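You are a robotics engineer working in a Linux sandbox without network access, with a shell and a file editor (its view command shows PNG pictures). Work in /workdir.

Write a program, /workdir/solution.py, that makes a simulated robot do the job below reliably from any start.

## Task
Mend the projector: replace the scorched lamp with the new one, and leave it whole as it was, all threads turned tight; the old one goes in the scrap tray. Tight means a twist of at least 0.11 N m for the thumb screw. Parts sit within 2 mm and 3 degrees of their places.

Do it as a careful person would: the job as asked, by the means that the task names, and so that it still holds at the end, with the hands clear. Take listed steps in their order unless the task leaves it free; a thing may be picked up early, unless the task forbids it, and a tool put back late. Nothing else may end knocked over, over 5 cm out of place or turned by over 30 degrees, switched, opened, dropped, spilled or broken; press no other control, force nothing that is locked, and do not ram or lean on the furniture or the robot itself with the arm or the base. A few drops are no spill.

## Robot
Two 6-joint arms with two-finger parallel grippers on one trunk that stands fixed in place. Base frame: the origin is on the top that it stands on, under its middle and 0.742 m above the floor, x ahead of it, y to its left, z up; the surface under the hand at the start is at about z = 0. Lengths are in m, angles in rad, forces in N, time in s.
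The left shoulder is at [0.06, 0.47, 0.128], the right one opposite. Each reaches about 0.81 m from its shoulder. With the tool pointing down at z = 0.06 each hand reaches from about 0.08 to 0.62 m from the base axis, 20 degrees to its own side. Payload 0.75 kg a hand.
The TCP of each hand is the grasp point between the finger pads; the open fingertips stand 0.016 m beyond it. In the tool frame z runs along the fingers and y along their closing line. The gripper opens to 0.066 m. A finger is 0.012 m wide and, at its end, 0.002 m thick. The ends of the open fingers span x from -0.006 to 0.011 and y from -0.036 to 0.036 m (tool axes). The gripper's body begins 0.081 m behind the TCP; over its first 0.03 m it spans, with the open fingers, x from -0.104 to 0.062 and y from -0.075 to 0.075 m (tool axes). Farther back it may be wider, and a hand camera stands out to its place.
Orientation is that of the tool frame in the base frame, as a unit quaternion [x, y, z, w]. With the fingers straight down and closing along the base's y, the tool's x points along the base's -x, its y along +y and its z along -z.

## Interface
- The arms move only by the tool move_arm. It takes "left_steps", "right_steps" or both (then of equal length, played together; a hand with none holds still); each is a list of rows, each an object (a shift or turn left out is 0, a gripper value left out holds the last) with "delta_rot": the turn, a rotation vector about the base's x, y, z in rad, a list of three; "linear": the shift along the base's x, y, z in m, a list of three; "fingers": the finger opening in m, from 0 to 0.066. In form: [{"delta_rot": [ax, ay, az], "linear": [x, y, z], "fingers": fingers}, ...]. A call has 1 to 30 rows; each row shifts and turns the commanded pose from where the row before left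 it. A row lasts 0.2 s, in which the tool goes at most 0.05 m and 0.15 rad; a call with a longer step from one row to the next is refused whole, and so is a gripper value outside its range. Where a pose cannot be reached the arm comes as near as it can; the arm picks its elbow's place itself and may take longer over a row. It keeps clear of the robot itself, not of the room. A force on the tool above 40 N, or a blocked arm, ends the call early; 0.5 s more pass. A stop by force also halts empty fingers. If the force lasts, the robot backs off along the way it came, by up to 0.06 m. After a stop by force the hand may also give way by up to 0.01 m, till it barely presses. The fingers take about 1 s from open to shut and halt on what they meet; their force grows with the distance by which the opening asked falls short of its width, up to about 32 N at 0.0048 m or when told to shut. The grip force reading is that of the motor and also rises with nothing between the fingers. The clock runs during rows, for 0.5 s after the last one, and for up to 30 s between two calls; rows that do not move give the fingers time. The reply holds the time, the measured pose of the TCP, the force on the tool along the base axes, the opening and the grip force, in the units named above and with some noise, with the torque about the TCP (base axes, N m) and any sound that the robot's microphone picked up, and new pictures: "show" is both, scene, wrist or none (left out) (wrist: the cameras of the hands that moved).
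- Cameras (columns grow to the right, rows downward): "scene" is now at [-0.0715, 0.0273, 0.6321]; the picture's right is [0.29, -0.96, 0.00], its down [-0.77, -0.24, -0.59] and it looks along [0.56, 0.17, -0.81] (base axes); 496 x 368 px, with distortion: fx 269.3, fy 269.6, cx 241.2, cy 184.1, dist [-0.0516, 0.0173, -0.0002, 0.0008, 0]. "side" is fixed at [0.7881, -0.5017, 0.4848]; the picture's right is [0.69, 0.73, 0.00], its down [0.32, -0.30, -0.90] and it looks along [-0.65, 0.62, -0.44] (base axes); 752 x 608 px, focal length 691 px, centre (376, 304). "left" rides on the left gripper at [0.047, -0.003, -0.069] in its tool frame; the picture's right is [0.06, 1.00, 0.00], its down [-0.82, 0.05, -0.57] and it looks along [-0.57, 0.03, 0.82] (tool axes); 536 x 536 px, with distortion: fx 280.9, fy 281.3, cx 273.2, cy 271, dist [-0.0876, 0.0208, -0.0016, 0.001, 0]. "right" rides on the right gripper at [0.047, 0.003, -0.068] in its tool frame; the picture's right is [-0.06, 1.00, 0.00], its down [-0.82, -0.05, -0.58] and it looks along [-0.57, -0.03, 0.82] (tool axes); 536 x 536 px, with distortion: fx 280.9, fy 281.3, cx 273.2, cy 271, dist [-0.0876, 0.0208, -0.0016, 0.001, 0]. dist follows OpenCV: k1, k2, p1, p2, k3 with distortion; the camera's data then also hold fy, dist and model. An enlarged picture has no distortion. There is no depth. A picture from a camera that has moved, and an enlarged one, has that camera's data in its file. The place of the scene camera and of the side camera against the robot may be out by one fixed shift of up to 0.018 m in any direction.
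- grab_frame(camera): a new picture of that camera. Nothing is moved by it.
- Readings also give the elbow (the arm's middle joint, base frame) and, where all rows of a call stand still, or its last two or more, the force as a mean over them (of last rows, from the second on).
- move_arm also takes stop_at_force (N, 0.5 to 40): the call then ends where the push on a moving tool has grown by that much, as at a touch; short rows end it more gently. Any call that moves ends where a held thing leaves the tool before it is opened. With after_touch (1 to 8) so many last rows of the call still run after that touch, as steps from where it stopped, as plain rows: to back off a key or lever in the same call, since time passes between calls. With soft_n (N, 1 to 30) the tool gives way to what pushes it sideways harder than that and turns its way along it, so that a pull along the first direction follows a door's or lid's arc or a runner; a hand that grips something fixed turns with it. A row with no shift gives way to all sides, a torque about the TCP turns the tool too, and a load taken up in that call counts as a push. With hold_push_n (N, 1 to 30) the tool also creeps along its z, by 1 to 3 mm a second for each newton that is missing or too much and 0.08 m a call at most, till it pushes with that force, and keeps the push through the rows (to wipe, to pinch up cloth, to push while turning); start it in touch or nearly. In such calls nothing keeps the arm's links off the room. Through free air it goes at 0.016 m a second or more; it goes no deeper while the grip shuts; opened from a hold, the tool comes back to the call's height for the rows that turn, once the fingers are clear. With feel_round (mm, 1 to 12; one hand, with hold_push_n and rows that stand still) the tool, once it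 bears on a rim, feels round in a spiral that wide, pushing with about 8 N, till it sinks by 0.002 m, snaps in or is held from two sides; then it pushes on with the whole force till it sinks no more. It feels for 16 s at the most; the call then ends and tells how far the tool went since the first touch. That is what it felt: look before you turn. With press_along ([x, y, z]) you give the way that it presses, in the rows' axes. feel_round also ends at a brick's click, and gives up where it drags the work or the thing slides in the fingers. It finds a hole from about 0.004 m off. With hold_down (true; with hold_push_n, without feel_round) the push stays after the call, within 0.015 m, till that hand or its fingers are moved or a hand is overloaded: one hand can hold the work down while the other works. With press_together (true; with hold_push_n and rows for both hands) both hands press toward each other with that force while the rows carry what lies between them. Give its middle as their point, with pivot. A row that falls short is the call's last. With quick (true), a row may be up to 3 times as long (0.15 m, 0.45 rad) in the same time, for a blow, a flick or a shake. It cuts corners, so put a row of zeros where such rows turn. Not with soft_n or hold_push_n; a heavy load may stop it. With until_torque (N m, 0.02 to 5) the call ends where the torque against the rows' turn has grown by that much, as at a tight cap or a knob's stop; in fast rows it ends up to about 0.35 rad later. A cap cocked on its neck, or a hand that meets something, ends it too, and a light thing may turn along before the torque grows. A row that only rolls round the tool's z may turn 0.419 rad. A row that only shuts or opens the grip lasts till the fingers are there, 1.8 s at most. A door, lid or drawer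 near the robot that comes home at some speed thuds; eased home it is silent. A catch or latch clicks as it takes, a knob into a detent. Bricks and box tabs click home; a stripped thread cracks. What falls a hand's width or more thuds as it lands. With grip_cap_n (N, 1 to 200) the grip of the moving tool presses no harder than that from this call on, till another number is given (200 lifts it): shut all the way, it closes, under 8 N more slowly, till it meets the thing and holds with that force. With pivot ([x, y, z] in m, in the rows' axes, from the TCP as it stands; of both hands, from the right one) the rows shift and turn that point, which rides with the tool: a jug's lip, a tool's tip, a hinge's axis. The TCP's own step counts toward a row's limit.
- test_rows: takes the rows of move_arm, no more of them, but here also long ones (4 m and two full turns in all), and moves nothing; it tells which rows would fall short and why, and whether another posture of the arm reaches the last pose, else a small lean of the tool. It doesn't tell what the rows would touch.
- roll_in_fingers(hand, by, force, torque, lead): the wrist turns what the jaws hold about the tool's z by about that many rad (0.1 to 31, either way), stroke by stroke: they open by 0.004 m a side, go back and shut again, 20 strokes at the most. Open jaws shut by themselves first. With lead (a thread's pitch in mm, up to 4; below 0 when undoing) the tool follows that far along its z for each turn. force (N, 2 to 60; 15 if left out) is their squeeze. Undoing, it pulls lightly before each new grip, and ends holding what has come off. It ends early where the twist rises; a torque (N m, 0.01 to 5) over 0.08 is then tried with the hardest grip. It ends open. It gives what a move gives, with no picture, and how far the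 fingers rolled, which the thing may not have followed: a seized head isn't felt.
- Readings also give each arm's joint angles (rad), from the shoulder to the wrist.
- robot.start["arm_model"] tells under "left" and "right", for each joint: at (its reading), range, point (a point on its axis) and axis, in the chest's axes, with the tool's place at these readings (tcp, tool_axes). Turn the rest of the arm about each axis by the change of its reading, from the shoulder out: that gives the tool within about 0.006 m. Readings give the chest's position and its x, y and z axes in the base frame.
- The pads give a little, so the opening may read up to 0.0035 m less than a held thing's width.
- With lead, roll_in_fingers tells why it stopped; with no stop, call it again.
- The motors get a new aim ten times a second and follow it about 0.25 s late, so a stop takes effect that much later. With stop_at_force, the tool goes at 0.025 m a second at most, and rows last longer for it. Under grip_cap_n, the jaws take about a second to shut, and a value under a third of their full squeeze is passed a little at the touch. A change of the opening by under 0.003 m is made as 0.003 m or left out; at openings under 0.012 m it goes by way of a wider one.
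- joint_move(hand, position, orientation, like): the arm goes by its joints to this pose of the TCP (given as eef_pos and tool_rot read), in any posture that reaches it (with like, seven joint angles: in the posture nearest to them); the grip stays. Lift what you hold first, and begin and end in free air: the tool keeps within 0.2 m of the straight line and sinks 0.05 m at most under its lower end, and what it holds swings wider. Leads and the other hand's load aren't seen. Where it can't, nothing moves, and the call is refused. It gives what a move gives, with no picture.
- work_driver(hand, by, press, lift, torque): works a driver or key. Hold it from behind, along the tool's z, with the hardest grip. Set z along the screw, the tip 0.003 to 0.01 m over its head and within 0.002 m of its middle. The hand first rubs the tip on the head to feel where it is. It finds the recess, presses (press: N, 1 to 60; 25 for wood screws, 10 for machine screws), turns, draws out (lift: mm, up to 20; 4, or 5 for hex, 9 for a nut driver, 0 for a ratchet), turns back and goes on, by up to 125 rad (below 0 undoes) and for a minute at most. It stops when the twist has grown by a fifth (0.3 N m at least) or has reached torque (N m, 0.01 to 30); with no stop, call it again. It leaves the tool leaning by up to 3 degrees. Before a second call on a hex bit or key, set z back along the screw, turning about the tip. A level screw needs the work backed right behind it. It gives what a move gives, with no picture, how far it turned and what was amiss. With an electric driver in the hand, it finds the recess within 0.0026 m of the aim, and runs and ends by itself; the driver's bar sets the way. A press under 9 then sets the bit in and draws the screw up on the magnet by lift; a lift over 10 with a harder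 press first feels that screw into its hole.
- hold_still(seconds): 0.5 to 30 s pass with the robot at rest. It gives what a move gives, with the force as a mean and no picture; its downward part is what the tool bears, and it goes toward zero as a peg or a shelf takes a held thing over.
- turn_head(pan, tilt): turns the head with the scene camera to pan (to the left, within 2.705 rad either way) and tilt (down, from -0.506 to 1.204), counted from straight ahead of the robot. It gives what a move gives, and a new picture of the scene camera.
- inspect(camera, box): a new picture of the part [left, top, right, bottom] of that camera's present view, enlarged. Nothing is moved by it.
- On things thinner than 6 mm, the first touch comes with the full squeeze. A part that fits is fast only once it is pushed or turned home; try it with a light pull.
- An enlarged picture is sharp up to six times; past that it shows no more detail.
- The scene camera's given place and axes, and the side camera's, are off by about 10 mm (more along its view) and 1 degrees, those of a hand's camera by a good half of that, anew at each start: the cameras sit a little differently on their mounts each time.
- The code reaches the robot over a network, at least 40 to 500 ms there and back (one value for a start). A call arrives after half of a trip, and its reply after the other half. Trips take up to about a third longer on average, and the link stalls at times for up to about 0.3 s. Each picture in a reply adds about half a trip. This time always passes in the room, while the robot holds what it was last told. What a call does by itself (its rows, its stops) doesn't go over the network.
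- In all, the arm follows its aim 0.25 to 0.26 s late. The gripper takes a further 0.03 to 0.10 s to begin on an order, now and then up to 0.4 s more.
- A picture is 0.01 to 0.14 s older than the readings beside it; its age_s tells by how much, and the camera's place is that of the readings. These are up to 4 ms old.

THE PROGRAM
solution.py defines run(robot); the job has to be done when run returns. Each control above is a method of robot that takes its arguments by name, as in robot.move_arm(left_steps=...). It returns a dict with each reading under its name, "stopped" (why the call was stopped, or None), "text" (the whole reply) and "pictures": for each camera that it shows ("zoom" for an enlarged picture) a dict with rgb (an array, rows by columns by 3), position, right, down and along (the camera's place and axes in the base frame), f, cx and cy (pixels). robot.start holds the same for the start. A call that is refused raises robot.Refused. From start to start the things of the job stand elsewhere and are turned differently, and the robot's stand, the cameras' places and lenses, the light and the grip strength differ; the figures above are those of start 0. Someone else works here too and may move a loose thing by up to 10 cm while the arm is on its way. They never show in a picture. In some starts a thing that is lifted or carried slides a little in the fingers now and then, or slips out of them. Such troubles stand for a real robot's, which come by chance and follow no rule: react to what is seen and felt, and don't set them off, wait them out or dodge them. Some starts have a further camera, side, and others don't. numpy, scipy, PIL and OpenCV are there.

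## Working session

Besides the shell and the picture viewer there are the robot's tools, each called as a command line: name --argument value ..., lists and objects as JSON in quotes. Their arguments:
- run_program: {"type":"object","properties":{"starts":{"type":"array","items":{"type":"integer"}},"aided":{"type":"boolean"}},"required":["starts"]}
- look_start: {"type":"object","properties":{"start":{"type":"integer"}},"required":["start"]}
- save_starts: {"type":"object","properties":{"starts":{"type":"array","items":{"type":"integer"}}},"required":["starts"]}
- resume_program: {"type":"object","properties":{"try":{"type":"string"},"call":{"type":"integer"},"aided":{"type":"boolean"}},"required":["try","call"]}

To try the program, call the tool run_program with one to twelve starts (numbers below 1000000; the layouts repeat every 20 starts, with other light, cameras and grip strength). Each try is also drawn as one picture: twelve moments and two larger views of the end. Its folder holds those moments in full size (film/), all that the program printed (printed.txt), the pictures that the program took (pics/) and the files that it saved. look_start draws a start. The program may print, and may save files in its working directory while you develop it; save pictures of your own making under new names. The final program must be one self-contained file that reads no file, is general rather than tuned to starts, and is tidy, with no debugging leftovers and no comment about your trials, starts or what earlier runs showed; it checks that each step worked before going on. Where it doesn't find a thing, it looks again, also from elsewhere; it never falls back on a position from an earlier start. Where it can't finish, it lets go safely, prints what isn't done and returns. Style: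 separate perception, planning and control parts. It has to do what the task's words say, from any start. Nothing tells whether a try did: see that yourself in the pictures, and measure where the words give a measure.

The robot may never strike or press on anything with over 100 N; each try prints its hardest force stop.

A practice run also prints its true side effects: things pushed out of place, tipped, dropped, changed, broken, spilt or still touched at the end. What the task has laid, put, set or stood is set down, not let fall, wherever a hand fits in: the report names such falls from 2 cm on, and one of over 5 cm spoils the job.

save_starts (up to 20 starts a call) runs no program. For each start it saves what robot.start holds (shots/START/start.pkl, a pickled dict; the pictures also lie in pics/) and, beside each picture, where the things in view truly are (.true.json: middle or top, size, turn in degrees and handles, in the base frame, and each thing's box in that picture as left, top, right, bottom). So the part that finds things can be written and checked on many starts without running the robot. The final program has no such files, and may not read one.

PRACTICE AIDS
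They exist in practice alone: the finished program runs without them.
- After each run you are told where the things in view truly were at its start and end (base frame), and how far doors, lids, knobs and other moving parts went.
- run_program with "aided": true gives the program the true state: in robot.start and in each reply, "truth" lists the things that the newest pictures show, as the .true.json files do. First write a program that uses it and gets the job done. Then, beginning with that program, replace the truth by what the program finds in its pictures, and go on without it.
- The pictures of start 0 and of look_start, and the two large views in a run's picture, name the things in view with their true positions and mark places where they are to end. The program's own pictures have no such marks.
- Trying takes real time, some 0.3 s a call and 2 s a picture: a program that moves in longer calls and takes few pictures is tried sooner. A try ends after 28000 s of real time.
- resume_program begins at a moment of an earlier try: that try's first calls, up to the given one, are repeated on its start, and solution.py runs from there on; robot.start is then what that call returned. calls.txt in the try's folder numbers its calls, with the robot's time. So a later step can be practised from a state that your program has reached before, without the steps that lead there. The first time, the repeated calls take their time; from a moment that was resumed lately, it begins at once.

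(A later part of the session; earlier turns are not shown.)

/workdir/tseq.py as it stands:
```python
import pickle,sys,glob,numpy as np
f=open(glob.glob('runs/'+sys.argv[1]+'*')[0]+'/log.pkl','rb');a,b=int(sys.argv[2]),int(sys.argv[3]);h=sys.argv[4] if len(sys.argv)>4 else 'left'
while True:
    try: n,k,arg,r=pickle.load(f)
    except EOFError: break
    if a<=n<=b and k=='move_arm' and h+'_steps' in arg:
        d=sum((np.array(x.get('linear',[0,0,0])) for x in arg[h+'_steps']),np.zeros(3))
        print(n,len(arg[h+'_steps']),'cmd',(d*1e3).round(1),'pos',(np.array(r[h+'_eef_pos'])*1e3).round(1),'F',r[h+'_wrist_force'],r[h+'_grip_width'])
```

```bash
cd /workdir; head -22 runs/075_start167/dev.txt | cut -c1-190; echo; awk '/STEP 5/,/STEP 7/' runs/075_start176/dev.txt | cut -c1-190 | head -70; echo; awk '/STEP 5/,/STEP 6/' runs/075_start168/dev.txt | cut -c1-190
```

```text
   0     0   mount l 0.81 [-1.3 5.3 5.5][-0.6 0.2 -0.2]
   0     0   mount r 0.92 [-0.5 1.  9.3][0.2 0.5 0.9]
   0     0 STEP 0 find the projector
   1     4   travel l [0.33 0.47 0.25] miss [2.2 2.2 2.8] 4s sag [ -9. -12.   8.   1. -15. -11.]
   2     9   travel r [ 0.33 -0.47  0.25] miss [3.8 0.7 7.5] 5s sag [  3.  -3.  19.  -5. -27.   1.]
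   3    10   detect projector True [316.7 32.3 107. ][ 0. -0. -0.4] 0.5s
   4    16   travel l [0.304 0.055 0.224] miss [ 2.   1.8 13.1] 6s sag [ -3. -20.  15.  -3. -18.   3.]
   5    16   spot l projector False 0.15/30 d [-41.9  7.5 -1.6][-0.7 0.4 3.3] dq [0. 0. 0. 0. 0. 0.] 
   5    16   detect projector True [263.4 51.1 107. ][-0.  0. -3.9] 0.2s
   6    20   travel l [0.263 0.051 0.227] miss [1.4 0.6 9.7] 4s sag [ -1. -21.  20.   0. -23.  -4.]
   7    20   spot l projector True 0.89/393 d [-2.5 -1.2 4.6][-0.5 5. -0.6] dq [ 1.9 -0.2  1.  -4.6 -2.5  1.6] 
   7    20 STEP 1 stand the new lamp up
   8    26   travel l [0.33 0.47 0.25] miss [2.6 1.7 8.8] 6s sag [ -3. -12.  17.   2. -23.   3.]
  11    27   detect new lamp True [321.5 376.  29.6][-20.4 -88.3 -20.4] 3.0s
  12    34   travel l [0.321 0.376 0.17 ] miss [ 4.1  0.1 13.3] 6s sag [ -1.   1.   5.   1. -24.  -8.]
  13    34   spot l new lamp True 0.68/217 d [ -8.9 -15.2 -0.8][-0.3 -0.7 -4.6] dq [ 1.9 -0.   0.8 -4.7 -2.2  1.6] 
  13    34  pick new lamp 0.056 lean 1 [312.5 360.8 29.3][-24.1 -88.2 -24. ]
  14    41   travel l [0.335 0.345 0.101] miss [1.2 0.  8.2] 8s sag [  0.  -2.   8.   5. -27.  -3.]
  15    41   spot l new lamp True 0.80/190 d [ 1.8 -0.5 -1.5][ 0.4 -1.3 0.4] dq [ 1.9  0.2  0.5 -4.5 -1.8  1.6] 
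  17    43   spot l new lamp True 0.78/187 d [-0.1 0.2 0.3][-0.2 0.3 -0.1] dq [ 1.9  0.2  0.5 -4.5 -1.8  1.6] 
  19    44   spot l new lamp True 0.76/172 d [-0.5 -0.2 -0.2][0.1 0. 0.1] dq [ 1.9  0.3  0.4 -4.4 -1.5  1.6] 
  23    50   closed 0.056 0.0554

 236   493 STEP 5 put the old lamp in the tray
 237   500   travel l [0.33 0.47 0.25] miss [1.6 0.1 8.8] 6s sag [ -8.  -8.   4.   4. -22.  -6.]
 238   501   detect tray True [ 195.7 -272.7  0. ][ 0. -0. -1.2] 0.5s
 239   506   travel r [ 0.196 -0.273  0.17 ] miss [2.  1.8 7. ] 5s sag [ -2.   1.   7.  -1. -24. -10.]
 240   506   spot r tray True 1.00/129 d [-8.9 12.2 -1.2][-0.4 -0.4 3.1] dq [ 0.8  0.4 -0.3 -1.6  1.1 -1.2] 
 241   511   travel r [ 0.189 -0.001  0.22 ] miss [ 1.9  5.7 13.3] 5s sag [ -3.  -9.   3.  -5. -19.  -2.]
 242   511   mount r 0.88 [-0.1 -0.  0.1][-0. 0. -0.]
 242   511   spot r projector True 0.98/439 d [-22.9 -1.3 -0.7][-0.1 0.6 0.2] dq [ 0.8  0.2 -0.1 -1.6  1.  -1.1] 
 242   511   spot r old lamp True 0.64/222 d [ 0.2 -0.5 0. ][ 0.5 -0.5 0.1] dq [ 0.8  0.2 -0.1 -1.6  1.  -1.1] local [ 0.2 -0.5 -25. ][ 0.5 -0.5 0.1]
 242   511  pick old lamp 0.012 lean 16 [166.4 -2.5 81.8][ 0.3 -0.4 2. ]
 244   517   travel r [ 0.166 -0.015  0.146] miss [2.  1.1 4.2] 3s sag [ -1.  -3.  -2.  -2. -17.  -1.]
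 245   517   spot r old lamp True 0.62/165 d [-0.  0.7 -0. ][-0.  1.1 -0.4] dq [ 1.3  0.3 -0.1 -1.4  1.  -0.2] local [ 0.2  0.1 -25. ][ 0.5 0.5 -0.2]
 247   519   spot r old lamp True 0.63/155 d [-0.1 -0.3 0.2][0. 0. 0.] dq [ 1.3  0.3 -0.1 -1.4  1.  -0.2] local [ 0.1 -0.1 -24.8][ 0.5 0.5 -0.2]
 249   522   spot r old lamp True 0.62/143 d [-0.  0.1 -0.3][ 0.1 -0.1 0.2] dq [ 1.3  0.3 -0.1 -1.4  1.  -0.2] local [ 0.1 -0.1 -25.1][0.6 0.4 0. ]
 254   530   settle 5 [1.4 0.6 3.2]
 255   532   closed 0.012 0.0114
 257   534    ! move_arm {'heard': 'pop'}
 259   544   travel r [ 0.187 -0.262  0.126] miss [ 2.6  4.7 16.7] 5s sag [  3.   4.  11.  -5. -38.  -1.]
 260   544   spot r old lamp True 0.69/158 d [-0.2 -0. -0.3][-0.5 -0.2 -0.1] dq [ 1.3  0.3 -0.1 -1.4  1.  -0.2] 
 260   544   spot r tray True 1.00/44 d [-2.1 1.7 -1.1][-0.2 0. -0.5] dq [ 1.3  0.3 -0.1 -1.4  1.  -0.2] 
 264   552   touch True [1.7 2.1 0.5][ 0.5 -0.3 -0.1]
 267   556   spot r old lamp True 0.79/267 d [ 0. -0.2 0.7][-0.6 -0.4 -0.4] dq [ 1.5 -0.4  1.  -1.3  0.7 -0.1] 
 267   556 STEP 6 put the new lamp in
 268   562   travel r [ 0.33 -0.47  0.25] miss [ 6.4  4.7 16.6] 6s sag [  6. -10.  17.  -3. -24.  -0.]
 269   565   travel l [0.334 0.542 0.175] miss [ 1.2  1.2 12.8] 3s sag [ -5.  -3.   3.  -0. -15.   0.]
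 270   565   spot l new lamp True 0.81/271 d [-0.  2.1 -0.7][ 0.8 -0.8 0.3] dq [-0.2  0.5  0.  -1.7 -2.3 -1. ] 
 272   575   travel l [ 0.16  -0.001  0.227] miss [ 3.3  5.  14.7] 10s sag [ -2. -26.  24.   2. -27.   0.]
 273   575   spot l projector True 0.95/330 d [24.7 -1.  0.9][0.4 1.4 0.7] dq [-0.1  0.5 -0.  -1.9 -2.4 -1. ] 
 273   575  pick new lamp 0.012 lean 16 [333.7 543.4 54.4][ 1. -1.1 62.1]
 274   582   travel l [0.322 0.548 0.119] miss [ 5.4  1.7 10.4] 7s sag [ -9.  -4.  -2.   6. -12. -11.]
 275   582   spot l new lamp True 0.83/252 d [-0.6 0.  0.2][-1.2 0.9 0.2] dq [-0.1  0.6 -0.1 -1.8 -2.4 -1. ] 
 277   584   spot l new lamp True 0.84/253 d [-0.1 -0.2 -0.6][-0.1 0.2 -0.1] dq [-0.1  0.6 -0.1 -1.8 -2.4 -1. ] 
 279   587   spot l new lamp True 0.83/240 d [-0. -0. -0.3][ 0.  0.1 -0. ] dq [-0.1  0.6 -0.1 -1.8 -2.4 -1. ] 
 281   591   closed 0.012 0.0114
 283   602   travel l [ 0.185 -0.002  0.201] miss [ 4.1 11.1 17. ] 11s sag [ -6. -13.  -3.   2. -14.  -4.]
 284   602   spot l new lamp True 0.85/155 d [-0.8 -0.4 -5.7][-0.2 -0. -0.2] dq [-0.1  0.6 -0.1 -1.8 -2.4 -1. ] 
 284   602   off [5.1 6.8] z 55.6
 286   604   spot l new lamp True 0.88/163 d [ 0.  0.1 -0. ][ 0.3 -0.1 -0. ] dq [-0.2  0.6 -0.1 -1.9 -2.2 -1. ] 
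 286   604   off [2.3 4.2] z 57.0
 289   608   spot l new lamp True 0.85/159 d [-0. 0. 0.][ 0.1 -0. -0. ] dq [-0.2  0.6 -0.1 -1.9 -2.2 -1. ] 
 289   608   off [2.6 2. ] z 62.5
 291   610   spot l new lamp True 0.86/161 d [ 0. -0. -0.][0. 0. 0.] dq [-0.2  0.6 -0.1 -1.9 -2.2 -1. ] 
 291   610   off [3.4 0.6] z 60.8
 294   614   spot l new lamp True 0.88/163 d [-0. -0. -0.][-0.1 -0.  0. ] dq [-0.2  0.6 -0.1 -1.9 -2.2 -1. ] 
 294   614   off [2.  1.7] z 62.4
 296   617   spot l new lamp True 0.88/163 d [-0. 0. 0.][-0. -0. -0.] dq [-0.2  0.6 -0.1 -1.9 -2.2 -1. ] 
 296   617   off [0.9 1.2] z 59.8
 296   617   aim 13 0.9
 298   619   spot l new lamp True 0.86/161 d [ 0. -0.1 0. ][-0.2 0.1 0. ] dq [-0.2  0.6 -0.1 -1.9 -2.2 -1. ] 
 300   623   spot l new lamp True 0.86/156 d [ 0. -0. -0.2][ 0.1 -0.3 0.1] dq [-0.2  0.6 -0.1 -1.9 -2.2 -1. ] 
 302   628   push -4.0 True moved [-0.  0. -0.6][-0. 0. -0.] F [1.4, -11.0, 0.9] 0.0114
 303   630   push -8.0 True moved [-0.5 0.2 -1.9][-0.1 -0.1 -0. ] F [3.0, -11.6, 0.1] 0.0114
 304   632   push -12.0 True moved [-0.1 -0. -0.2][-0.1 -0.1 0. ] F [0.7, -10.8, 4.6] 0.0114
 305   633   push -16.0 True moved [-0.4 -0.1 -3.2][-0. 0. -0.] F [1.7, -13.8, 5.0] 0.0114
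 306   635   push -20.0 True moved [-0.2 0.2 -2.6][ 0.2 0. -0. ] F [2.1, -14.2, 10.5] 0.0114
 307   636   push -24.0 True moved [-0. -0. -0.5][-0.1 -0.1 0. ] F [2.5, -13.3, 18.4] 0.0114
 308   638    ! move_arm {'heard': 'snap'}
 308   638   push -28.0 True moved [ 0.9 -0.4 -1.1][-0.2 -0.1 -0. ] F [3.4, -14.9, 17.1] 0.0114
 312   643   spot l new lamp True 0.52/123 d [ 0.4 -0.7 0.8][-0.3 0.8 0.3] dq [-0.2  0.6 -0.1 -1.9 -2.2 -1. ] local [ 0.1  0.1 -25.4][-0.9 0.3 0.1]
 312   643 STEP 7 put the cover back

 224   406 STEP 5 put the old lamp in the tray
 225   412   travel l [0.33 0.47 0.25] miss [ 0.5  2.9 18.2] 5s sag [-0. -7. -4. -2. -9. -8.]
 226   413   detect tray True [ 287.7 -170.6  0. ][ 0.  0. 177.9] 0.5s
 227   418   travel r [ 0.288 -0.171  0.17 ] miss [ 3.2  3.7 12.7] 5s sag [ -6. -11.  -3.   0. -13.  -4.]
 228   418   spot r tray True 1.00/134 d [ 5.5 15.9 -1.9][ 0.3 -1.1 -1. ] dq [0. 0. 0. 0. 0. 0.] 
 229   422   travel r [0.249 0.051 0.207] miss [1.9 2.1 3.8] 5s sag [ -3. -16.  -1.   0. -13.  -1.]
 230   422   spot r projector True 0.87/472 d [2.8 6. 2.5][ 1.  0.5 -2.1] dq [ 0.8  0.3 -0.2 -0.7  0.6 -1.3] 
 230   422   spot r old lamp True 0.64/139 d [ 0.7 0.1 -2. ][ 1.3 -1.2 0.1] dq [ 0.8  0.3 -0.2 -0.7  0.6 -1.3] local [ 0.7  0.1 -27. ][ 1.3 -1.1 0.1]
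 230   422  pick old lamp 0.012 lean 29 [264.4 104.2 80. ][ 1.3 -1.2 -0.9]
 232   428   travel r [0.263 0.08  0.14 ] miss [2.4 0.5 7.5] 2s sag [ -0. -15.  -0.   5. -13.  -7.]
 233   428   spot r projector True 0.78/149 d [-0.6 -1.1 -2.8][-0.4 -0.5 -0.1] dq [ 0.4 -0.   0.  -0.1  0.7 -1.9] 
 233   428   spot r old lamp True 0.56/132 d [-0.8 -1.2 2. ][-0.1 0.7 -0.2] dq [ 0.4 -0.   0.  -0.1  0.7 -1.9] local [ -0.2 -1.2 -24.9][ 1.1 -0.4 -0.1]
 236   431   spot r projector True 0.78/119 d [-0.1 -1.1 0.2][0.1 0.1 0. ] dq [ 0.4 -0.   0.  -0.1  0.7 -1.9] 
 236   431   spot r old lamp True 0.57/119 d [ 0.1 1. -0.2][0. 0. 0.1] dq [ 0.4 -0.   0.  -0.1  0.7 -1.9] local [ -0.1 -0.2 -25.1][ 1.2 -0.4 0. ]
 238   433   spot r old lamp True 0.57/104 d [ 0.  0.1 -0.1][-0.1 0.1 -0.1] dq [ 0.4 -0.   0.  -0.1  0.7 -1.9] local [ -0.1 -0.1 -25.2][ 1.1 -0.3 -0. ]
 243   440   settle 5 [0.9 0.5 1.6]
 244   441   closed 0.012 0.0115
 249   447    ! move_arm {'heard': 'pop'}
 251   457   travel r [ 0.293 -0.159  0.124] miss [ 3.1  6.7 19.4] 5s sag [  1.  -9.  -3.  12. -11.  -8.]
 252   457   spot r old lamp True 0.71/127 d [-0.3 0.7 -1.1][-0.4 -0.1 -0.4] dq [ 0.4 -0.   0.  -0.1  0.7 -1.9] 
 252   457   spot r tray False 1.00/32 d [-5.9 -4.5 -1.5][ 0.3 -0.4 1.6] dq [ 0.4 -0.   0.  -0.1  0.7 -1.9] 
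 253   459   detect tray True [ 289.3 -170.7  0. ][-0.  0. -1.5] 0.5s
 257   465   touch True [ 1.5 2. -0.6][ 0.3 0. -0.3]
 261   470   spot r old lamp True 0.77/237 d [ 0.6 -0.6 0.9][-0.4 -0.7 -0.3] dq [ 0.6 -0.4  0.8 -0.2  0.4 -1.5] 
 261   470 STEP 6 put the new lamp in
```

run_program --starts '[177,178,179,180,181,182,183,184,185,186,187,188]'

```text
start 177: the program ran to its end; ended at 833 s after 523 calls; force stops 0; side effects: none; picture: runs/076_start177/film.png
truly, at the start (base frame, m): lamp cover middle [0.221, -0.002, 0.115], turned -90.0 degrees; new lamp middle [0.302, 0.304, 0.03], turned 26.0 degrees; thumb screw middle [0.221, 0.054, 0.113], turned -90.0 degrees; thumb screw middle [0.221, -0.058, 0.113], turned -90.0 degrees; scrap tray top [0.24, -0.26, 0.004], turned -90.0 degrees; white projector middle [0.251, 0.05, 0.054], turned -90.0 degrees; leaflet middle [0.513, 0.046, 0.133], turned -91.0 degrees; scrap tray middle [0.24, -0.26, 0.014], turned -90.0 degrees
truly, at the end (base frame, m): lamp cover middle [0.221, -0.002, 0.115], turned -89.0 degrees; new lamp middle [0.221, -0.002, 0.065], turned -90.0 degrees; thumb screw middle [0.221, 0.054, 0.113], turned -20.0 degrees; thumb screw middle [0.221, -0.058, 0.113], turned -16.0 degrees; scorched lamp middle [0.241, -0.259, 0.043], turned -90.0 degrees; scrap tray top [0.24, -0.26, 0.004], turned -90.0 degrees; scrap tray middle [0.24, -0.26, 0.014], turned -90.0 degrees; coiled network cable middle [0.61, -0.47, 0.01], turned -50.0 degrees; slide clicker middle [0.63, 0.63, 0.009], turned -65.0 degrees
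[13] stand the new lamp up: the new lamp has been moved
[523] The projector is mended.
[523] END t 833 cpu 31

start 178: the program ran to its end; ended at 947 s after 515 calls; force stops 0; side effects: none; picture: runs/076_start178/film.png
truly, at the start (base frame, m): lamp cover middle [0.171, 0.048, 0.115], turned -90.0 degrees; new lamp middle [-0.017, 0.273, 0.03], turned -76.0 degrees; thumb screw middle [0.171, 0.104, 0.113], turned -90.0 degrees; thumb screw middle [0.171, -0.008, 0.113], turned -90.0 degrees; scrap tray top [0.19, -0.21, 0.004], turned -90.0 degrees; leaflet middle [0.498, 0.157, 0.133], turned -102.0 degrees; white projector middle [0.2, 0.1, 0.054], turned -90.0 degrees; coiled network cable middle [0.56, -0.42, 0.01], turned -50.0 degrees; scrap tray middle [0.19, -0.21, 0.014], turned -90.0 degrees
truly, at the end (base frame, m): lamp cover middle [0.17, 0.049, 0.115], turned -90.0 degrees; new lamp middle [0.171, 0.048, 0.065], turned -90.0 degrees; thumb screw middle [0.171, 0.104, 0.113], turned -26.0 degrees; thumb screw middle [0.17, -0.008, 0.113], turned -51.0 degrees; scorched lamp middle [0.192, -0.207, 0.043], turned -90.0 degrees; scrap tray top [0.19, -0.21, 0.004], turned -90.0 degrees; coiled network cable middle [0.56, -0.42, 0.01], turned -50.0 degrees; scrap tray middle [0.19, -0.21, 0.014], turned -90.0 degrees; leaflet middle [0.498, 0.157, 0.133], turned -102.0 degrees; slide clicker middle [0.58, 0.68, 0.009], turned -65.0 degrees; white projector middle [0.2, 0.1, 0.054], turned -90.0 degrees
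[515] The projector is mended.
[515] END t 947 cpu 42

start 179: the program ran to its end; ended at 910 s after 508 calls; force stops 0; side effects: none; picture: runs/076_start179/film.png
truly, at the start (base frame, m): lamp cover middle [0.271, -0.052, 0.115], turned -90.0 degrees; new lamp middle [0.082, 0.208, 0.03], turned -18.0 degrees; thumb screw middle [0.271, 0.004, 0.113], turned -90.0 degrees; thumb screw middle [0.271, -0.108, 0.113], turned -90.0 degrees; scrap tray top [0.29, -0.31, 0.004], turned -90.0 degrees; white projector middle [0.3, 0.0, 0.054], turned -90.0 degrees; scrap tray middle [0.29, -0.31, 0.014], turned -90.0 degrees; leaflet middle [0.604, -0.129, 0.133], turned -75.0 degrees
truly, at the end (base frame, m): lamp cover middle [0.27, -0.052, 0.115], turned -90.0 degrees; new lamp middle [0.271, -0.052, 0.065], turned -90.0 degrees; thumb screw middle [0.271, 0.004, 0.113], turned -28.0 degrees; thumb screw middle [0.271, -0.108, 0.113], turned -18.0 degrees; scorched lamp middle [0.293, -0.314, 0.043], turned -91.0 degrees; scrap tray top [0.29, -0.31, 0.004], turned -90.0 degrees; scrap tray middle [0.29, -0.31, 0.014], turned -90.0 degrees; coiled network cable middle [0.66, -0.52, 0.01], turned -50.0 degrees; slide clicker middle [0.68, 0.58, 0.009], turned -65.0 degrees
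[508] The projector is mended.
[508] END t 910 cpu 32

start 180: the program ran to its end; ended at 901 s after 531 calls; force stops 0; side effects: none; picture: runs/076_start180/film.png
truly, at the start (base frame, m): lamp cover middle [0.271, 0.048, 0.115], turned -90.0 degrees; new lamp middle [0.224, 0.399, 0.03], turned 139.0 degrees; thumb screw middle [0.271, 0.104, 0.113], turned -90.0 degrees; thumb screw middle [0.271, -0.008, 0.113], turned -90.0 degrees; scrap tray top [0.29, -0.21, 0.004], turned -90.0 degrees; white projector middle [0.301, 0.1, 0.054], turned -90.0 degrees; scrap tray middle [0.29, -0.21, 0.014], turned -90.0 degrees; leaflet middle [0.566, 0.049, 0.133], turned -92.0 degrees
truly, at the end (base frame, m): lamp cover middle [0.271, 0.049, 0.115], turned -90.0 degrees; new lamp middle [0.271, 0.048, 0.065], turned -90.0 degrees; thumb screw middle [0.271, 0.104, 0.113], turned -48.0 degrees; thumb screw middle [0.271, -0.008, 0.113], turned -29.0 degrees; scorched lamp middle [0.293, -0.209, 0.043], turned -91.0 degrees; scrap tray top [0.29, -0.21, 0.004], turned -90.0 degrees; scrap tray middle [0.29, -0.21, 0.014], turned -90.0 degrees; white projector middle [0.3, 0.1, 0.054], turned -90.0 degrees; coiled network cable middle [0.66, -0.42, 0.01], turned -50.0 degrees
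[531] The projector is mended.
[531] END t 901 cpu 31

start 181: the program ran to its end; ended at 1019 s after 502 calls; force stops 0; side effects: none; picture: runs/076_start181/film.png
truly, at the start (base frame, m): lamp cover middle [0.171, -0.002, 0.115], turned -90.0 degrees; new lamp middle [0.2, 0.376, 0.03], turned -75.0 degrees; thumb screw middle [0.171, 0.054, 0.113], turned -90.0 degrees; thumb screw middle [0.171, -0.058, 0.113], turned -90.0 degrees; scrap tray top [0.19, -0.26, 0.004], turned -90.0 degrees; white projector middle [0.201, 0.05, 0.054], turned -90.0 degrees; leaflet middle [0.512, 0.131, 0.133], turned -94.0 degrees; scrap tray middle [0.19, -0.26, 0.014], turned -90.0 degrees
truly, at the end (base frame, m): lamp cover middle [0.17, -0.002, 0.115], turned -90.0 degrees; new lamp middle [0.171, -0.003, 0.065], turned -90.0 degrees; thumb screw middle [0.171, 0.053, 0.113], turned -53.0 degrees; thumb screw middle [0.171, -0.059, 0.113], turned -11.0 degrees; scorched lamp middle [0.191, -0.261, 0.043], turned -90.0 degrees; scrap tray top [0.19, -0.26, 0.004], turned -90.0 degrees; coiled network cable middle [0.56, -0.47, 0.01], turned -50.0 degrees; scrap tray middle [0.19, -0.26, 0.014], turned -90.0 degrees; slide clicker middle [0.58, 0.63, 0.009], turned -65.0 degrees; leaflet middle [0.512, 0.131, 0.133], turned -94.0 degrees
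[502] The projector is mended.
[502] END t 1019 cpu 31

start 182: the program ran to its end; ended at 948 s after 490 calls; force stops 0; side effects: none; picture: runs/076_start182/film.png
truly, at the start (base frame, m): lamp cover middle [0.221, 0.048, 0.115], turned -90.0 degrees; new lamp middle [0.289, 0.446, 0.03], turned 122.0 degrees; thumb screw middle [0.221, 0.104, 0.113], turned -90.0 degrees; thumb screw middle [0.221, -0.008, 0.113], turned -90.0 degrees; scrap tray top [0.24, -0.21, 0.004], turned -90.0 degrees; white projector middle [0.251, 0.1, 0.054], turned -90.0 degrees; scrap tray middle [0.24, -0.21, 0.014], turned -90.0 degrees; leaflet middle [0.558, 0.119, 0.133], turned -79.0 degrees
truly, at the end (base frame, m): lamp cover middle [0.221, 0.048, 0.115], turned -90.0 degrees; new lamp middle [0.221, 0.048, 0.065], turned -90.0 degrees; thumb screw middle [0.221, 0.104, 0.113], turned -20.0 degrees; thumb screw middle [0.221, -0.008, 0.113], turned -11.0 degrees; scorched lamp middle [0.243, -0.208, 0.043], turned -90.0 degrees; scrap tray top [0.24, -0.21, 0.004], turned -90.0 degrees; scrap tray middle [0.24, -0.21, 0.014], turned -90.0 degrees; coiled network cable middle [0.61, -0.42, 0.01], turned -50.0 degrees; white projector middle [0.25, 0.1, 0.054], turned -90.0 degrees; slide clicker middle [0.63, 0.68, 0.009], turned -65.0 degrees
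[490] The projector is mended.
[490] END t 948 cpu 31

start 183: the program ran to its end; ended at 881 s after 503 calls; force stops 0; side effects: none; picture: runs/076_start183/film.png
truly, at the start (base frame, m): lamp cover middle [0.221, -0.002, 0.115], turned -90.0 degrees; new lamp middle [0.271, 0.329, 0.03], turned 171.0 degrees; thumb screw middle [0.221, 0.054, 0.113], turned -90.0 degrees; thumb screw middle [0.221, -0.058, 0.113], turned -90.0 degrees; scrap tray top [0.24, -0.26, 0.004], turned -90.0 degrees; white projector middle [0.251, 0.05, 0.054], turned -90.0 degrees; scrap tray middle [0.24, -0.26, 0.014], turned -90.0 degrees; leaflet middle [0.513, 0.073, 0.133], turned -93.0 degrees
truly, at the end (base frame, m): lamp cover middle [0.221, -0.002, 0.115], turned -90.0 degrees; new lamp middle [0.221, -0.002, 0.065], turned -90.0 degrees; thumb screw middle [0.221, 0.054, 0.113], turned -16.0 degrees; thumb screw middle [0.221, -0.058, 0.113], turned -23.0 degrees; scorched lamp middle [0.242, -0.26, 0.043], turned -90.0 degrees; scrap tray top [0.24, -0.26, 0.004], turned -90.0 degrees; scrap tray middle [0.24, -0.26, 0.014], turned -90.0 degrees; coiled network cable middle [0.61, -0.47, 0.01], turned -50.0 degrees; slide clicker middle [0.63, 0.63, 0.009], turned -65.0 degrees
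[503] The projector is mended.
[503] END t 881 cpu 32

start 184: the program ran to its end; ended at 1086 s after 625 calls; force stops 0; side effects: none; picture: runs/076_start184/film.png
truly, at the start (base frame, m): lamp cover middle [0.271, -0.052, 0.115], turned -90.0 degrees; new lamp middle [0.211, 0.266, 0.03], turned 37.0 degrees; thumb screw middle [0.271, 0.004, 0.113], turned -90.0 degrees; thumb screw middle [0.271, -0.108, 0.113], turned -90.0 degrees; scrap tray top [0.29, -0.31, 0.004], turned -90.0 degrees; white projector middle [0.3, 0.0, 0.054], turned -90.0 degrees; scrap tray middle [0.29, -0.31, 0.014], turned -90.0 degrees; leaflet middle [0.551, 0.055, 0.133], turned -96.0 degrees
truly, at the end (base frame, m): lamp cover middle [0.27, -0.054, 0.115], turned -90.0 degrees; new lamp middle [0.271, -0.054, 0.065], turned -90.0 degrees; thumb screw middle [0.271, 0.002, 0.113], turned 141.0 degrees; thumb screw middle [0.271, -0.11, 0.113], turned -62.0 degrees; scorched lamp middle [0.292, -0.312, 0.043], turned -91.0 degrees; scrap tray top [0.29, -0.31, 0.004], turned -90.0 degrees; scrap tray middle [0.29, -0.31, 0.014], turned -90.0 degrees; coiled network cable middle [0.66, -0.52, 0.01], turned -50.0 degrees; slide clicker middle [0.68, 0.58, 0.009], turned -65.0 degrees
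[293] take the cover off: the left screw still held the cover
[625] The projector is mended.
[625] END t 1086 cpu 39

start 185: the program ran to its end; ended at 898 s after 554 calls; force stops 0; side effects: none; picture: runs/076_start185/film.png
truly, at the start (base frame, m): lamp cover middle [0.221, -0.052, 0.115], turned -90.0 degrees; new lamp middle [0.351, 0.255, 0.03], turned 22.0 degrees; thumb screw middle [0.221, 0.004, 0.113], turned -90.0 degrees; thumb screw middle [0.221, -0.108, 0.113], turned -90.0 degrees; scrap tray top [0.24, -0.31, 0.004], turned -90.0 degrees; white projector middle [0.25, 0.0, 0.054], turned -90.0 degrees; scrap tray middle [0.24, -0.31, 0.014], turned -90.0 degrees; leaflet middle [0.543, -0.054, 0.133], turned -93.0 degrees
truly, at the end (base frame, m): lamp cover middle [0.22, -0.053, 0.115], turned -90.0 degrees; new lamp middle [0.221, -0.052, 0.065], turned -90.0 degrees; thumb screw middle [0.221, 0.004, 0.113], turned -84.0 degrees; thumb screw middle [0.221, -0.108, 0.113], turned -25.0 degrees; scorched lamp middle [0.244, -0.309, 0.043], turned -90.0 degrees; scrap tray top [0.24, -0.31, 0.004], turned -90.0 degrees; scrap tray middle [0.24, -0.31, 0.014], turned -90.0 degrees; coiled network cable middle [0.61, -0.52, 0.01], turned -50.0 degrees; slide clicker middle [0.63, 0.58, 0.009], turned -65.0 degrees
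[554] The projector is mended.
[554] END t 898 cpu 30

start 186: the program ran to its end; ended at 1037 s after 550 calls; force stops 0; side effects: none; picture: runs/076_start186/film.png
truly, at the start (base frame, m): lamp cover middle [0.221, -0.002, 0.115], turned -90.0 degrees; new lamp middle [0.338, 0.341, 0.03], turned -2.0 degrees; thumb screw middle [0.221, 0.054, 0.113], turned -90.0 degrees; thumb screw middle [0.221, -0.058, 0.113], turned -90.0 degrees; scrap tray top [0.24, -0.26, 0.004], turned -90.0 degrees; white projector middle [0.25, 0.05, 0.054], turned -90.0 degrees; leaflet middle [0.545, 0.046, 0.133], turned -74.0 degrees; scrap tray middle [0.24, -0.26, 0.014], turned -90.0 degrees
truly, at the end (base frame, m): lamp cover middle [0.221, -0.003, 0.115], turned -90.0 degrees; new lamp middle [0.221, -0.002, 0.065], turned -90.0 degrees; thumb screw middle [0.221, 0.054, 0.113], turned -14.0 degrees; thumb screw middle [0.221, -0.058, 0.113], turned -22.0 degrees; scorched lamp middle [0.242, -0.258, 0.043], turned -90.0 degrees; scrap tray top [0.24, -0.26, 0.004], turned -90.0 degrees; scrap tray middle [0.24, -0.26, 0.014], turned -90.0 degrees; coiled network cable middle [0.61, -0.47, 0.01], turned -50.0 degrees; slide clicker middle [0.63, 0.63, 0.009], turned -65.0 degrees
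[550] The projector is mended.
[550] END t 1036 cpu 33

start 187: the program ran to its end; ended at 896 s after 527 calls; force stops 0; side effects: none; picture: runs/076_start187/film.png
truly, at the start (base frame, m): lamp cover middle [0.271, 0.048, 0.115], turned -90.0 degrees; new lamp middle [0.325, 0.35, 0.03], turned -116.0 degrees; thumb screw middle [0.271, 0.104, 0.113], turned -90.0 degrees; thumb screw middle [0.271, -0.008, 0.113], turned -90.0 degrees; scrap tray top [0.29, -0.21, 0.004], turned -90.0 degrees; white projector middle [0.301, 0.1, 0.054], turned -90.0 degrees; scrap tray middle [0.29, -0.21, 0.014], turned -90.0 degrees; leaflet middle [0.583, -0.039, 0.133], turned -81.0 degrees
truly, at the end (base frame, m): lamp cover middle [0.271, 0.047, 0.115], turned -90.0 degrees; new lamp middle [0.271, 0.048, 0.065], turned -90.0 degrees; thumb screw middle [0.271, 0.104, 0.113], turned -26.0 degrees; thumb screw middle [0.271, -0.008, 0.113], turned -30.0 degrees; scorched lamp middle [0.294, -0.212, 0.043], turned -90.0 degrees; scrap tray top [0.29, -0.21, 0.004], turned -90.0 degrees; scrap tray middle [0.29, -0.21, 0.014], turned -90.0 degrees; white projector middle [0.3, 0.1, 0.054], turned -90.0 degrees; coiled network cable middle [0.66, -0.42, 0.01], turned -50.0 degrees
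[527] The projector is mended.
[527] END t 896 cpu 30

start 188: the program ran to its end; ended at 843 s after 485 calls; force stops 0; side effects: none; picture: runs/076_start188/film.png
truly, at the start (base frame, m): lamp cover middle [0.271, 0.098, 0.115], turned -90.0 degrees; new lamp middle [0.231, 0.494, 0.03], turned 162.0 degrees; thumb screw middle [0.271, 0.154, 0.113], turned -90.0 degrees; thumb screw middle [0.271, 0.042, 0.113], turned -90.0 degrees; scrap tray top [0.29, -0.16, 0.004], turned -90.0 degrees; white projector middle [0.3, 0.15, 0.054], turned -90.0 degrees; leaflet middle [0.588, 0.161, 0.133], turned -71.0 degrees; scrap tray middle [0.29, -0.16, 0.014], turned -90.0 degrees
truly, at the end (base frame, m): lamp cover middle [0.27, 0.096, 0.115], turned -90.0 degrees; new lamp middle [0.27, 0.096, 0.065], turned -90.0 degrees; thumb screw middle [0.27, 0.152, 0.113], turned -12.0 degrees; thumb screw middle [0.27, 0.04, 0.113], turned -14.0 degrees; scorched lamp middle [0.291, -0.157, 0.043], turned -90.0 degrees; scrap tray top [0.29, -0.16, 0.004], turned -90.0 degrees; white projector middle [0.3, 0.148, 0.054], turned -90.0 degrees; scrap tray middle [0.29, -0.16, 0.014], turned -90.0 degrees; coiled network cable middle [0.66, -0.37, 0.01], turned -50.0 degrees; leaflet middle [0.588, 0.161, 0.133], turned -71.0 degrees
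[485] The projector is mended.
[485] END t 843 cpu 33
```

```bash
cd /workdir; grep -E "STEP|screw|>>>|roll" runs/076_start184/dev.txt | grep -v "spot screw" | awk '{printf "%s|",$0}' | sed 's/  */ /g' | sed 's/STEP/\nSTEP/g' | cut -c1-2600
```

```text
 0 0 
STEP 0 find the projector| 7 20 
STEP 1 stand the new lamp up| 58 118 
STEP 2 undo the left screw| 64 130 screw 1 20.06| 75 147 screw 1 20.89| 84 163 screw 1 21.64| 92 177 screw 1 22.3| 99 190 screw 1 23.01| 106 203 screw 1 23.82| 116 220 screw 1 24.51| 125 236 screw 1 24.78| 136 254 screw 1 25.26| 148 273 screw 1 25.19| 150 276 
STEP 3 undo the right screw| 158 299 screw -1 20.63| 170 317 screw -1 21.3| 177 330 screw -1 22.1| 184 343 screw -1 22.76| 191 356 screw -1 23.42| 197 368 screw -1 24.24| 209 388 screw -1 24.87| 218 403 screw -1 25.47| 226 418 screw -1 25.5| 235 433 screw -1 25.4| 237 437 
STEP 4 take the cover off| 265 483 screw 1 24.78| 274 496 roll -5.7 False -0.036| 278 502 screw 1 24.63| 291 522 screw 1 24.92| 293 526 >>> take the cover off: the left screw still held the cover| 295 529 
STEP 4 take the cover off| 323 575 
STEP 5 put the old lamp in the tray| 350 626 
STEP 6 put the new lamp in| 394 699 
STEP 7 put the cover back| 446 764 
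STEP 8 tighten the left screw| 452 774 screw 1 24.71| 466 795 screw 1 24.29| 475 811 screw 1 23.63| 483 825 screw 1 22.97| 495 844 screw 1 22.08| 510 871 screw 1 21.41| 519 891 screw 1 20.79| 523 901 roll 5.72 False -0.12| 527 906 screw 1 20.34| 533 914 roll 0.05 True 0.22| 534 915 roll 0.05 True 0.209| 535 916 roll 0.05 True 0.21| 536 917 roll -0.03 True -0.152| 539 921 
STEP 9 tighten the right screw| 546 938 screw -1 25.3| 558 959 screw -1 24.66| 566 974 screw -1 23.95| 575 990 screw -1 23.27| 583 1005 screw -1 22.58| 592 1021 screw -1 21.87| 600 1040 screw -1 21.09| 604 1051 roll 5.7 False -0.098| 608 1056 screw -1 20.65| 615 1065 roll 0.05 True 0.097| 616 1066 roll 0.05 True 0.176| 617 1067 roll 0.05 True 0.136| 618 1068 roll 0.05 True 0.225| 619 1069 roll 0.05 True 0.187| 620 1070 roll 0.05 True 0.235| 621 1071 roll -0.03 True 0.007| 623 1074 
STEP 10 take the hands clear| 625 1086 >>> The projector is mended.| 625 1086 >>> END t 1086 cpu 39|
```

```bash
cd /workdir; cat h_tight.py; awk '/STEP 8/,/STEP 9/' runs/076_start184/dev.txt | cut -c1-170 | tail -30; python3 tseq.py 076_start184 519 540 left 2>&1 | cut -c1-200
```

```text
def experiment(job):
    def yaw(arm,side):
        arm.picture()
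        c=apply(job.projector.pose,(0,side*SCREW_Y,0))
        t=[t for t in _R[0].last.get('truth',[]) if t['name']=='thumb screw' and abs(t['centre'][1]-c[1])<.03]
        return t and t[0]['yaw']
    for side in (1,-1):
        arm=job.screw_arm(side)
        h=job.screw_height(arm,side)
        for sense,n,size in ((-1,16,.05),(1,17,.05),(-1,16,.05),(1,20,.05)):
            job.grip_screw(arm,side,h,200)
            j0=arm.joints[5];out=[]
            for i in range(n):
                arm.roll(size*sense);tw=arm.twist
                out.append(f'{yaw(arm,side):.0f}:{tw:.2f}')
            print(side,sense,arm.opening,' '.join(out))
            arm.roll(-.03*sense);arm.centre();arm.open(.036);h=job.screw_height(arm,side)
        job.leave_screw(arm)
    raise SystemExit
if k==2: experiment(job)
 446   764 STEP 8 tighten the left screw
 448   768   travel l [0.273 0.005 0.223] miss [ 0.1  1.9 10.3] 2s sag [  6. -18.   8. -18.  -1.  11.]
 449   768   spot l cover True 0.99/385 d [-0.  0.  0.2][-0.1 0.2 -0. ] dq [ 0.1  0.3  0.  -2.8 -1.7 -0.7] local [ 0.2 0. -1.4][-0.2 -0.8 -0.9]
 449   768   spot screw 1 0.82/24 [-0.4 -0.5 3.1][ 0.8 -0.7 0. ]
 450   772   travel l [0.283 0.004 0.158] miss [1.4 3.9 5.3] 3s sag [  4. -10.   8. -18.  -4.   7.]
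 452   774   screw 1 24.71
 466   795   screw 1 24.29
 475   811   screw 1 23.63
 483   825   screw 1 22.97
 495   844   screw 1 22.08
 502   853   settle 7 [1.5 1.6 4.7]
 510   871   screw 1 21.41
 519   891   screw 1 20.79
 523   901    ! move_arm {'stopped': 'stopped in row 24 (left hand): the torque grew by the amount asked; the commanded pose is now the measured one'}
 523   901   roll 5.72 False -0.12
 527   906   screw 1 20.34
 533   914   roll 0.05 True 0.22
 534   915   roll 0.05 True 0.209
 535   916   roll 0.05 True 0.21
 536   917   roll -0.03 True -0.152
 539   921 STEP 9 tighten the right screw
520 2 cmd [-1.3  0.4 -8.7] pos [271.2   7.5 133.7] F [0.2, -0.9, 2.5] 0.0361
521 2 cmd [ 0.9 -0.4  7.7] pos [271.4   7.5 134.2] F [-2.5, 6.3, -3.1] 0.0361
522 1 cmd [0. 0. 0.] pos [271.    7.1 134.4] F [1.8, -1.5, 0.6] 0.0202
523 30 cmd [0. 0. 0.] pos [271.4   6.8 134.1] F [-3.2, 4.6, 0.3] 0.0202
524 2 cmd [ 0.4 -0.5  4. ] pos [271.5   7.  134.1] F [3.6, -7.0, 4.7] 0.0202
525 1 cmd [0. 0. 0.] pos [271.7   6.2 133.6] F [2.6, -5.9, 1.0] 0.0361
526 9 cmd [0. 0. 0.] pos [270.3   7.2 140.6] F [-5.0, 8.8, -2.6] 0.0361
528 2 cmd [-0.8 -0.7 -4.2] pos [271.5   6.7 137.4] F [-1.8, 3.8, 0.7] 0.0361
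529 2 cmd [-1.4  2.3  3.3] pos [270.3   7.8 128.7] F [6.4, -12.4, 1.7] 0.0361
530 2 cmd [ 1.2 -1.9  9.3] pos [271.1   6.6 135.4] F [1.1, -0.3, -4.1] 0.0361
531 2 cmd [-0.4  0.4 -7.7] pos [271.4   6.1 133.5] F [4.5, -8.8, 2.1] 0.0361
532 1 cmd [0. 0. 0.] pos [270.9   6.  133.5] F [3.5, -5.5, 1.1] 0.0205
533 1 cmd [0. 0. 0.] pos [270.9   6.  133.5] F [5.2, -9.5, 4.1] 0.0205
534 1 cmd [0. 0. 0.] pos [270.9   6.2 133.6] F [4.1, -9.8, 2.4] 0.0205
535 1 cmd [0. 0. 0.] pos [270.9   6.3 133.5] F [0.4, -0.8, 0.2] 0.0205
536 1 cmd [0. 0. 0.] pos [270.8   6.4 133.4] F [-1.0, 4.4, -0.2] 0.0205
537 2 cmd [ 0.3 -0.3  0. ] pos [270.8   6.4 133.5] F [4.2, -7.1, 1.6] 0.0205
538 1 cmd [0. 0. 0.] pos [271.    6.  133.5] F [4.2, -8.7, 1.7] 0.0355
539 5 cmd [-0.3 -0.1 35.8] pos [271.    5.  164.7] F [-0.2, -0.3, -4.0] 0.0355
540 22 cmd [ 51.1 453.5  65.6] pos [320.1 457.6 245.4] F [-4.6, -0.2, -3.8] 0.0355
```

```bash
cd /workdir && awk '/STEP 4/,/STEP 5/' runs/076_start184/dev.txt | cut -c1-190 | head -50
```

```text
 237   437 STEP 4 take the cover off
 238   442   travel r [ 0.33 -0.47  0.25] miss [ 2.   1.4 10.3] 5s sag [  1. -13.   7.  -4. -21.  -3.]
 239   448   travel l [ 0.259 -0.029  0.222] miss [ 5.9  0.9 13.1] 6s sag [  0.  -4.  -6.  -4. -11.   5.]
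 240   448   spot l projector True 0.92/281 d [9.8 4.5 1.1][0.3 1. 0.2] dq [ 0.3  0.1  0.3 -2.9 -1.6 -0.5] 
 240   448   spot l cover True 1.00/402 d [ 0.2 0.2 -0.4][ 0.2 -0.1 -0.2] dq [ 0.3  0.1  0.3 -2.9 -1.6 -0.5] local [ 0.3 0.1 -1.9][-0.1 -1.1 -0.1]
 240   448  pick cover 0.012 lean 8 [281.3 -48.6 106.1][ 0.4 -0.5 0.6]
 242   453   travel l [ 0.281 -0.033  0.173] miss [0.5 0.5 3.4] 3s sag [ -0.  -8.  -1.  -6. -15.   4.]
 243   453   spot l cover True 0.96/284 d [-0.4 -0.1 1.3][-0.  0.4 0.1] dq [ 0.3  0.1  0.3 -2.8 -1.7 -0.5] local [-0.1 -0. -0.5][-0.1 -0.7 -0. ]
 248   459   settle 5 [2.  0.6 6.5]
 249   459   spot l cover True 0.95/260 d [ 0. -0.  0.1][-0.  0.1 0. ] dq [ 0.3  0.1  0.3 -2.8 -1.7 -0.5] local [-0.1 -0. -0.5][-0.2 -0.6 0. ]
 251   461   spot l cover True 0.96/235 d [0.1 0. 0.2][-0.1 0.2 -0. ] dq [ 0.3  0.1  0.3 -2.7 -1.7 -0.5] local [-0.1 -0. -0.3][-0.3 -0.5 -0. ]
 253   464   closed 0.012 0.0111
 255   466   spot l cover True 0.95/195 d [ -0.1  0.4 -13.4][-0.9 -0.1 0.7] dq [ 0.3  0.1  0.3 -2.7 -1.7 -0.5] 
 261   478   travel l [0.269 0.008 0.223] miss [1.2 0.2 6. ] 3s sag [  4. -14.   0.  -6. -16.   6.]
 262   478   spot l cover True 1.00/380 d [ 0.7 -0.1 -1.1][-0.1 -0.2 0.3] dq [ 0.2  0.1  0.4 -2.8 -1.8 -0.6] local [ 0.7 0. -1.3][-0.3 -0.6 0.2]
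 262   478   spot screw 1 0.84/25 [0. 0. 4.4][ 0.4 -1.  0. ]
 263   481   travel l [0.282 0.007 0.158] miss [1.2 3.2 9.1] 3s sag [  2.  -2.  -9.  -1. -11.   4.]
 265   483   screw 1 24.78
 274   496    ! move_arm {'stopped': 'stopped in row 9 (left hand): the held thing left the tool; the commanded pose is now the measured one'}
 274   496   roll -5.7 False -0.036
 278   502   screw 1 24.63
 283   508   settle 5 [0.2 0.7 7.9]
 291   522   screw 1 24.92
 293   526 >>> take the cover off: the left screw still held the cover
 295   529 STEP 4 take the cover off
 297   539   travel l [ 0.272 -0.025  0.222] miss [ 3.2  4.  48.1] 10s sag [  7. -12.  -3. -23.   3.  11.]
 298   539   spot l cover True 0.98/398 d [-0.3 0.3 -0.2][ 0.2 -0.2 -0.1] dq [-0.   0.   0.5 -2.8 -1.7 -0.9] local [ 0.4 0.3 -1.5][-0.2 -0.8 0.2]
 298   539  pick cover 0.012 lean 8 [284.6 -48.5 106.1][ 0.3 -0.2 1.3]
 300   544   travel l [ 0.284 -0.033  0.173] miss [0.9 3.3 9.3] 3s sag [  9. -20.  23. -27. -23.  10.]
 301   544   spot l cover True 0.96/286 d [-0.1 -0.2 0.9][-0.  0.2 0.2] dq [-0.   0.   0.4 -2.8 -1.7 -0.9] local [ 0.3 0.1 -0.5][-0.2 -0.6 0.3]
 304   547   spot l cover True 0.96/268 d [ 0. -0.  0.1][-0.  0.1 -0. ] dq [-0.   0.   0.4 -2.8 -1.7 -0.9] local [ 0.3 0.1 -0.5][-0.2 -0.5 0.3]
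 306   549   spot l cover True 0.95/229 d [ 0. -0.  0.2][-0.1 0.1 -0. ] dq [-0.  -0.   0.4 -2.7 -1.7 -0.9] local [ 0.3 0.1 -0.3][-0.2 -0.4 0.3]
 311   556   settle 5 [1.1 1.1 6.5]
 312   557   closed 0.012 0.0111
 314   559   spot l cover True 0.99/161 d [-0.4 -0.6 -0.2][-0.1 0.  0.2] dq [-0.  -0.   0.4 -2.7 -1.7 -0.9] 
 315   563   travel l [0.244 0.127 0.151] miss [ 1.4  3.9 20.7] 4s sag [ 12. -22.  27. -21. -44.  15.]
 316   563   spot l cover True 0.98/158 d [ 0. -0. -0.1][-0. -0.3 0.1] dq [-0.  -0.   0.4 -2.7 -1.7 -0.9] 
 316   563   spot l projector False 0.31/4 d [-8.  0.2 -1. ][ 0.3 0.1 -4.6] dq [-0.  -0.   0.4 -2.7 -1.7 -0.9] 
 319   567   touch True [-0.6 -1.  1.2][-0.3 -0.1 -0.1]
 322   575   travel l [0.237 0.12  0.231] miss [ 2.6  1.7 28.8] 5s sag [  8.  -8.   8. -16.  -5.   7.]
 323   575   spot l projector True 0.80/260 d [-0.2 0.4 -0.7][-0.3 0.2 -0.4] dq [-0.   0.   0.3 -2.8 -1.7 -0.8] 
 323   575   spot l cover True 0.96/377 d [ 0.4 -2.3 0.9][ 0.9 -0.5 0.4] dq [-0.   0.   0.3 -2.8 -1.7 -0.8] local [-44.1 167.5  5.1][ 0.8 -0.3 -44.7]
 323   575 STEP 5 put the old lamp in the tray
```

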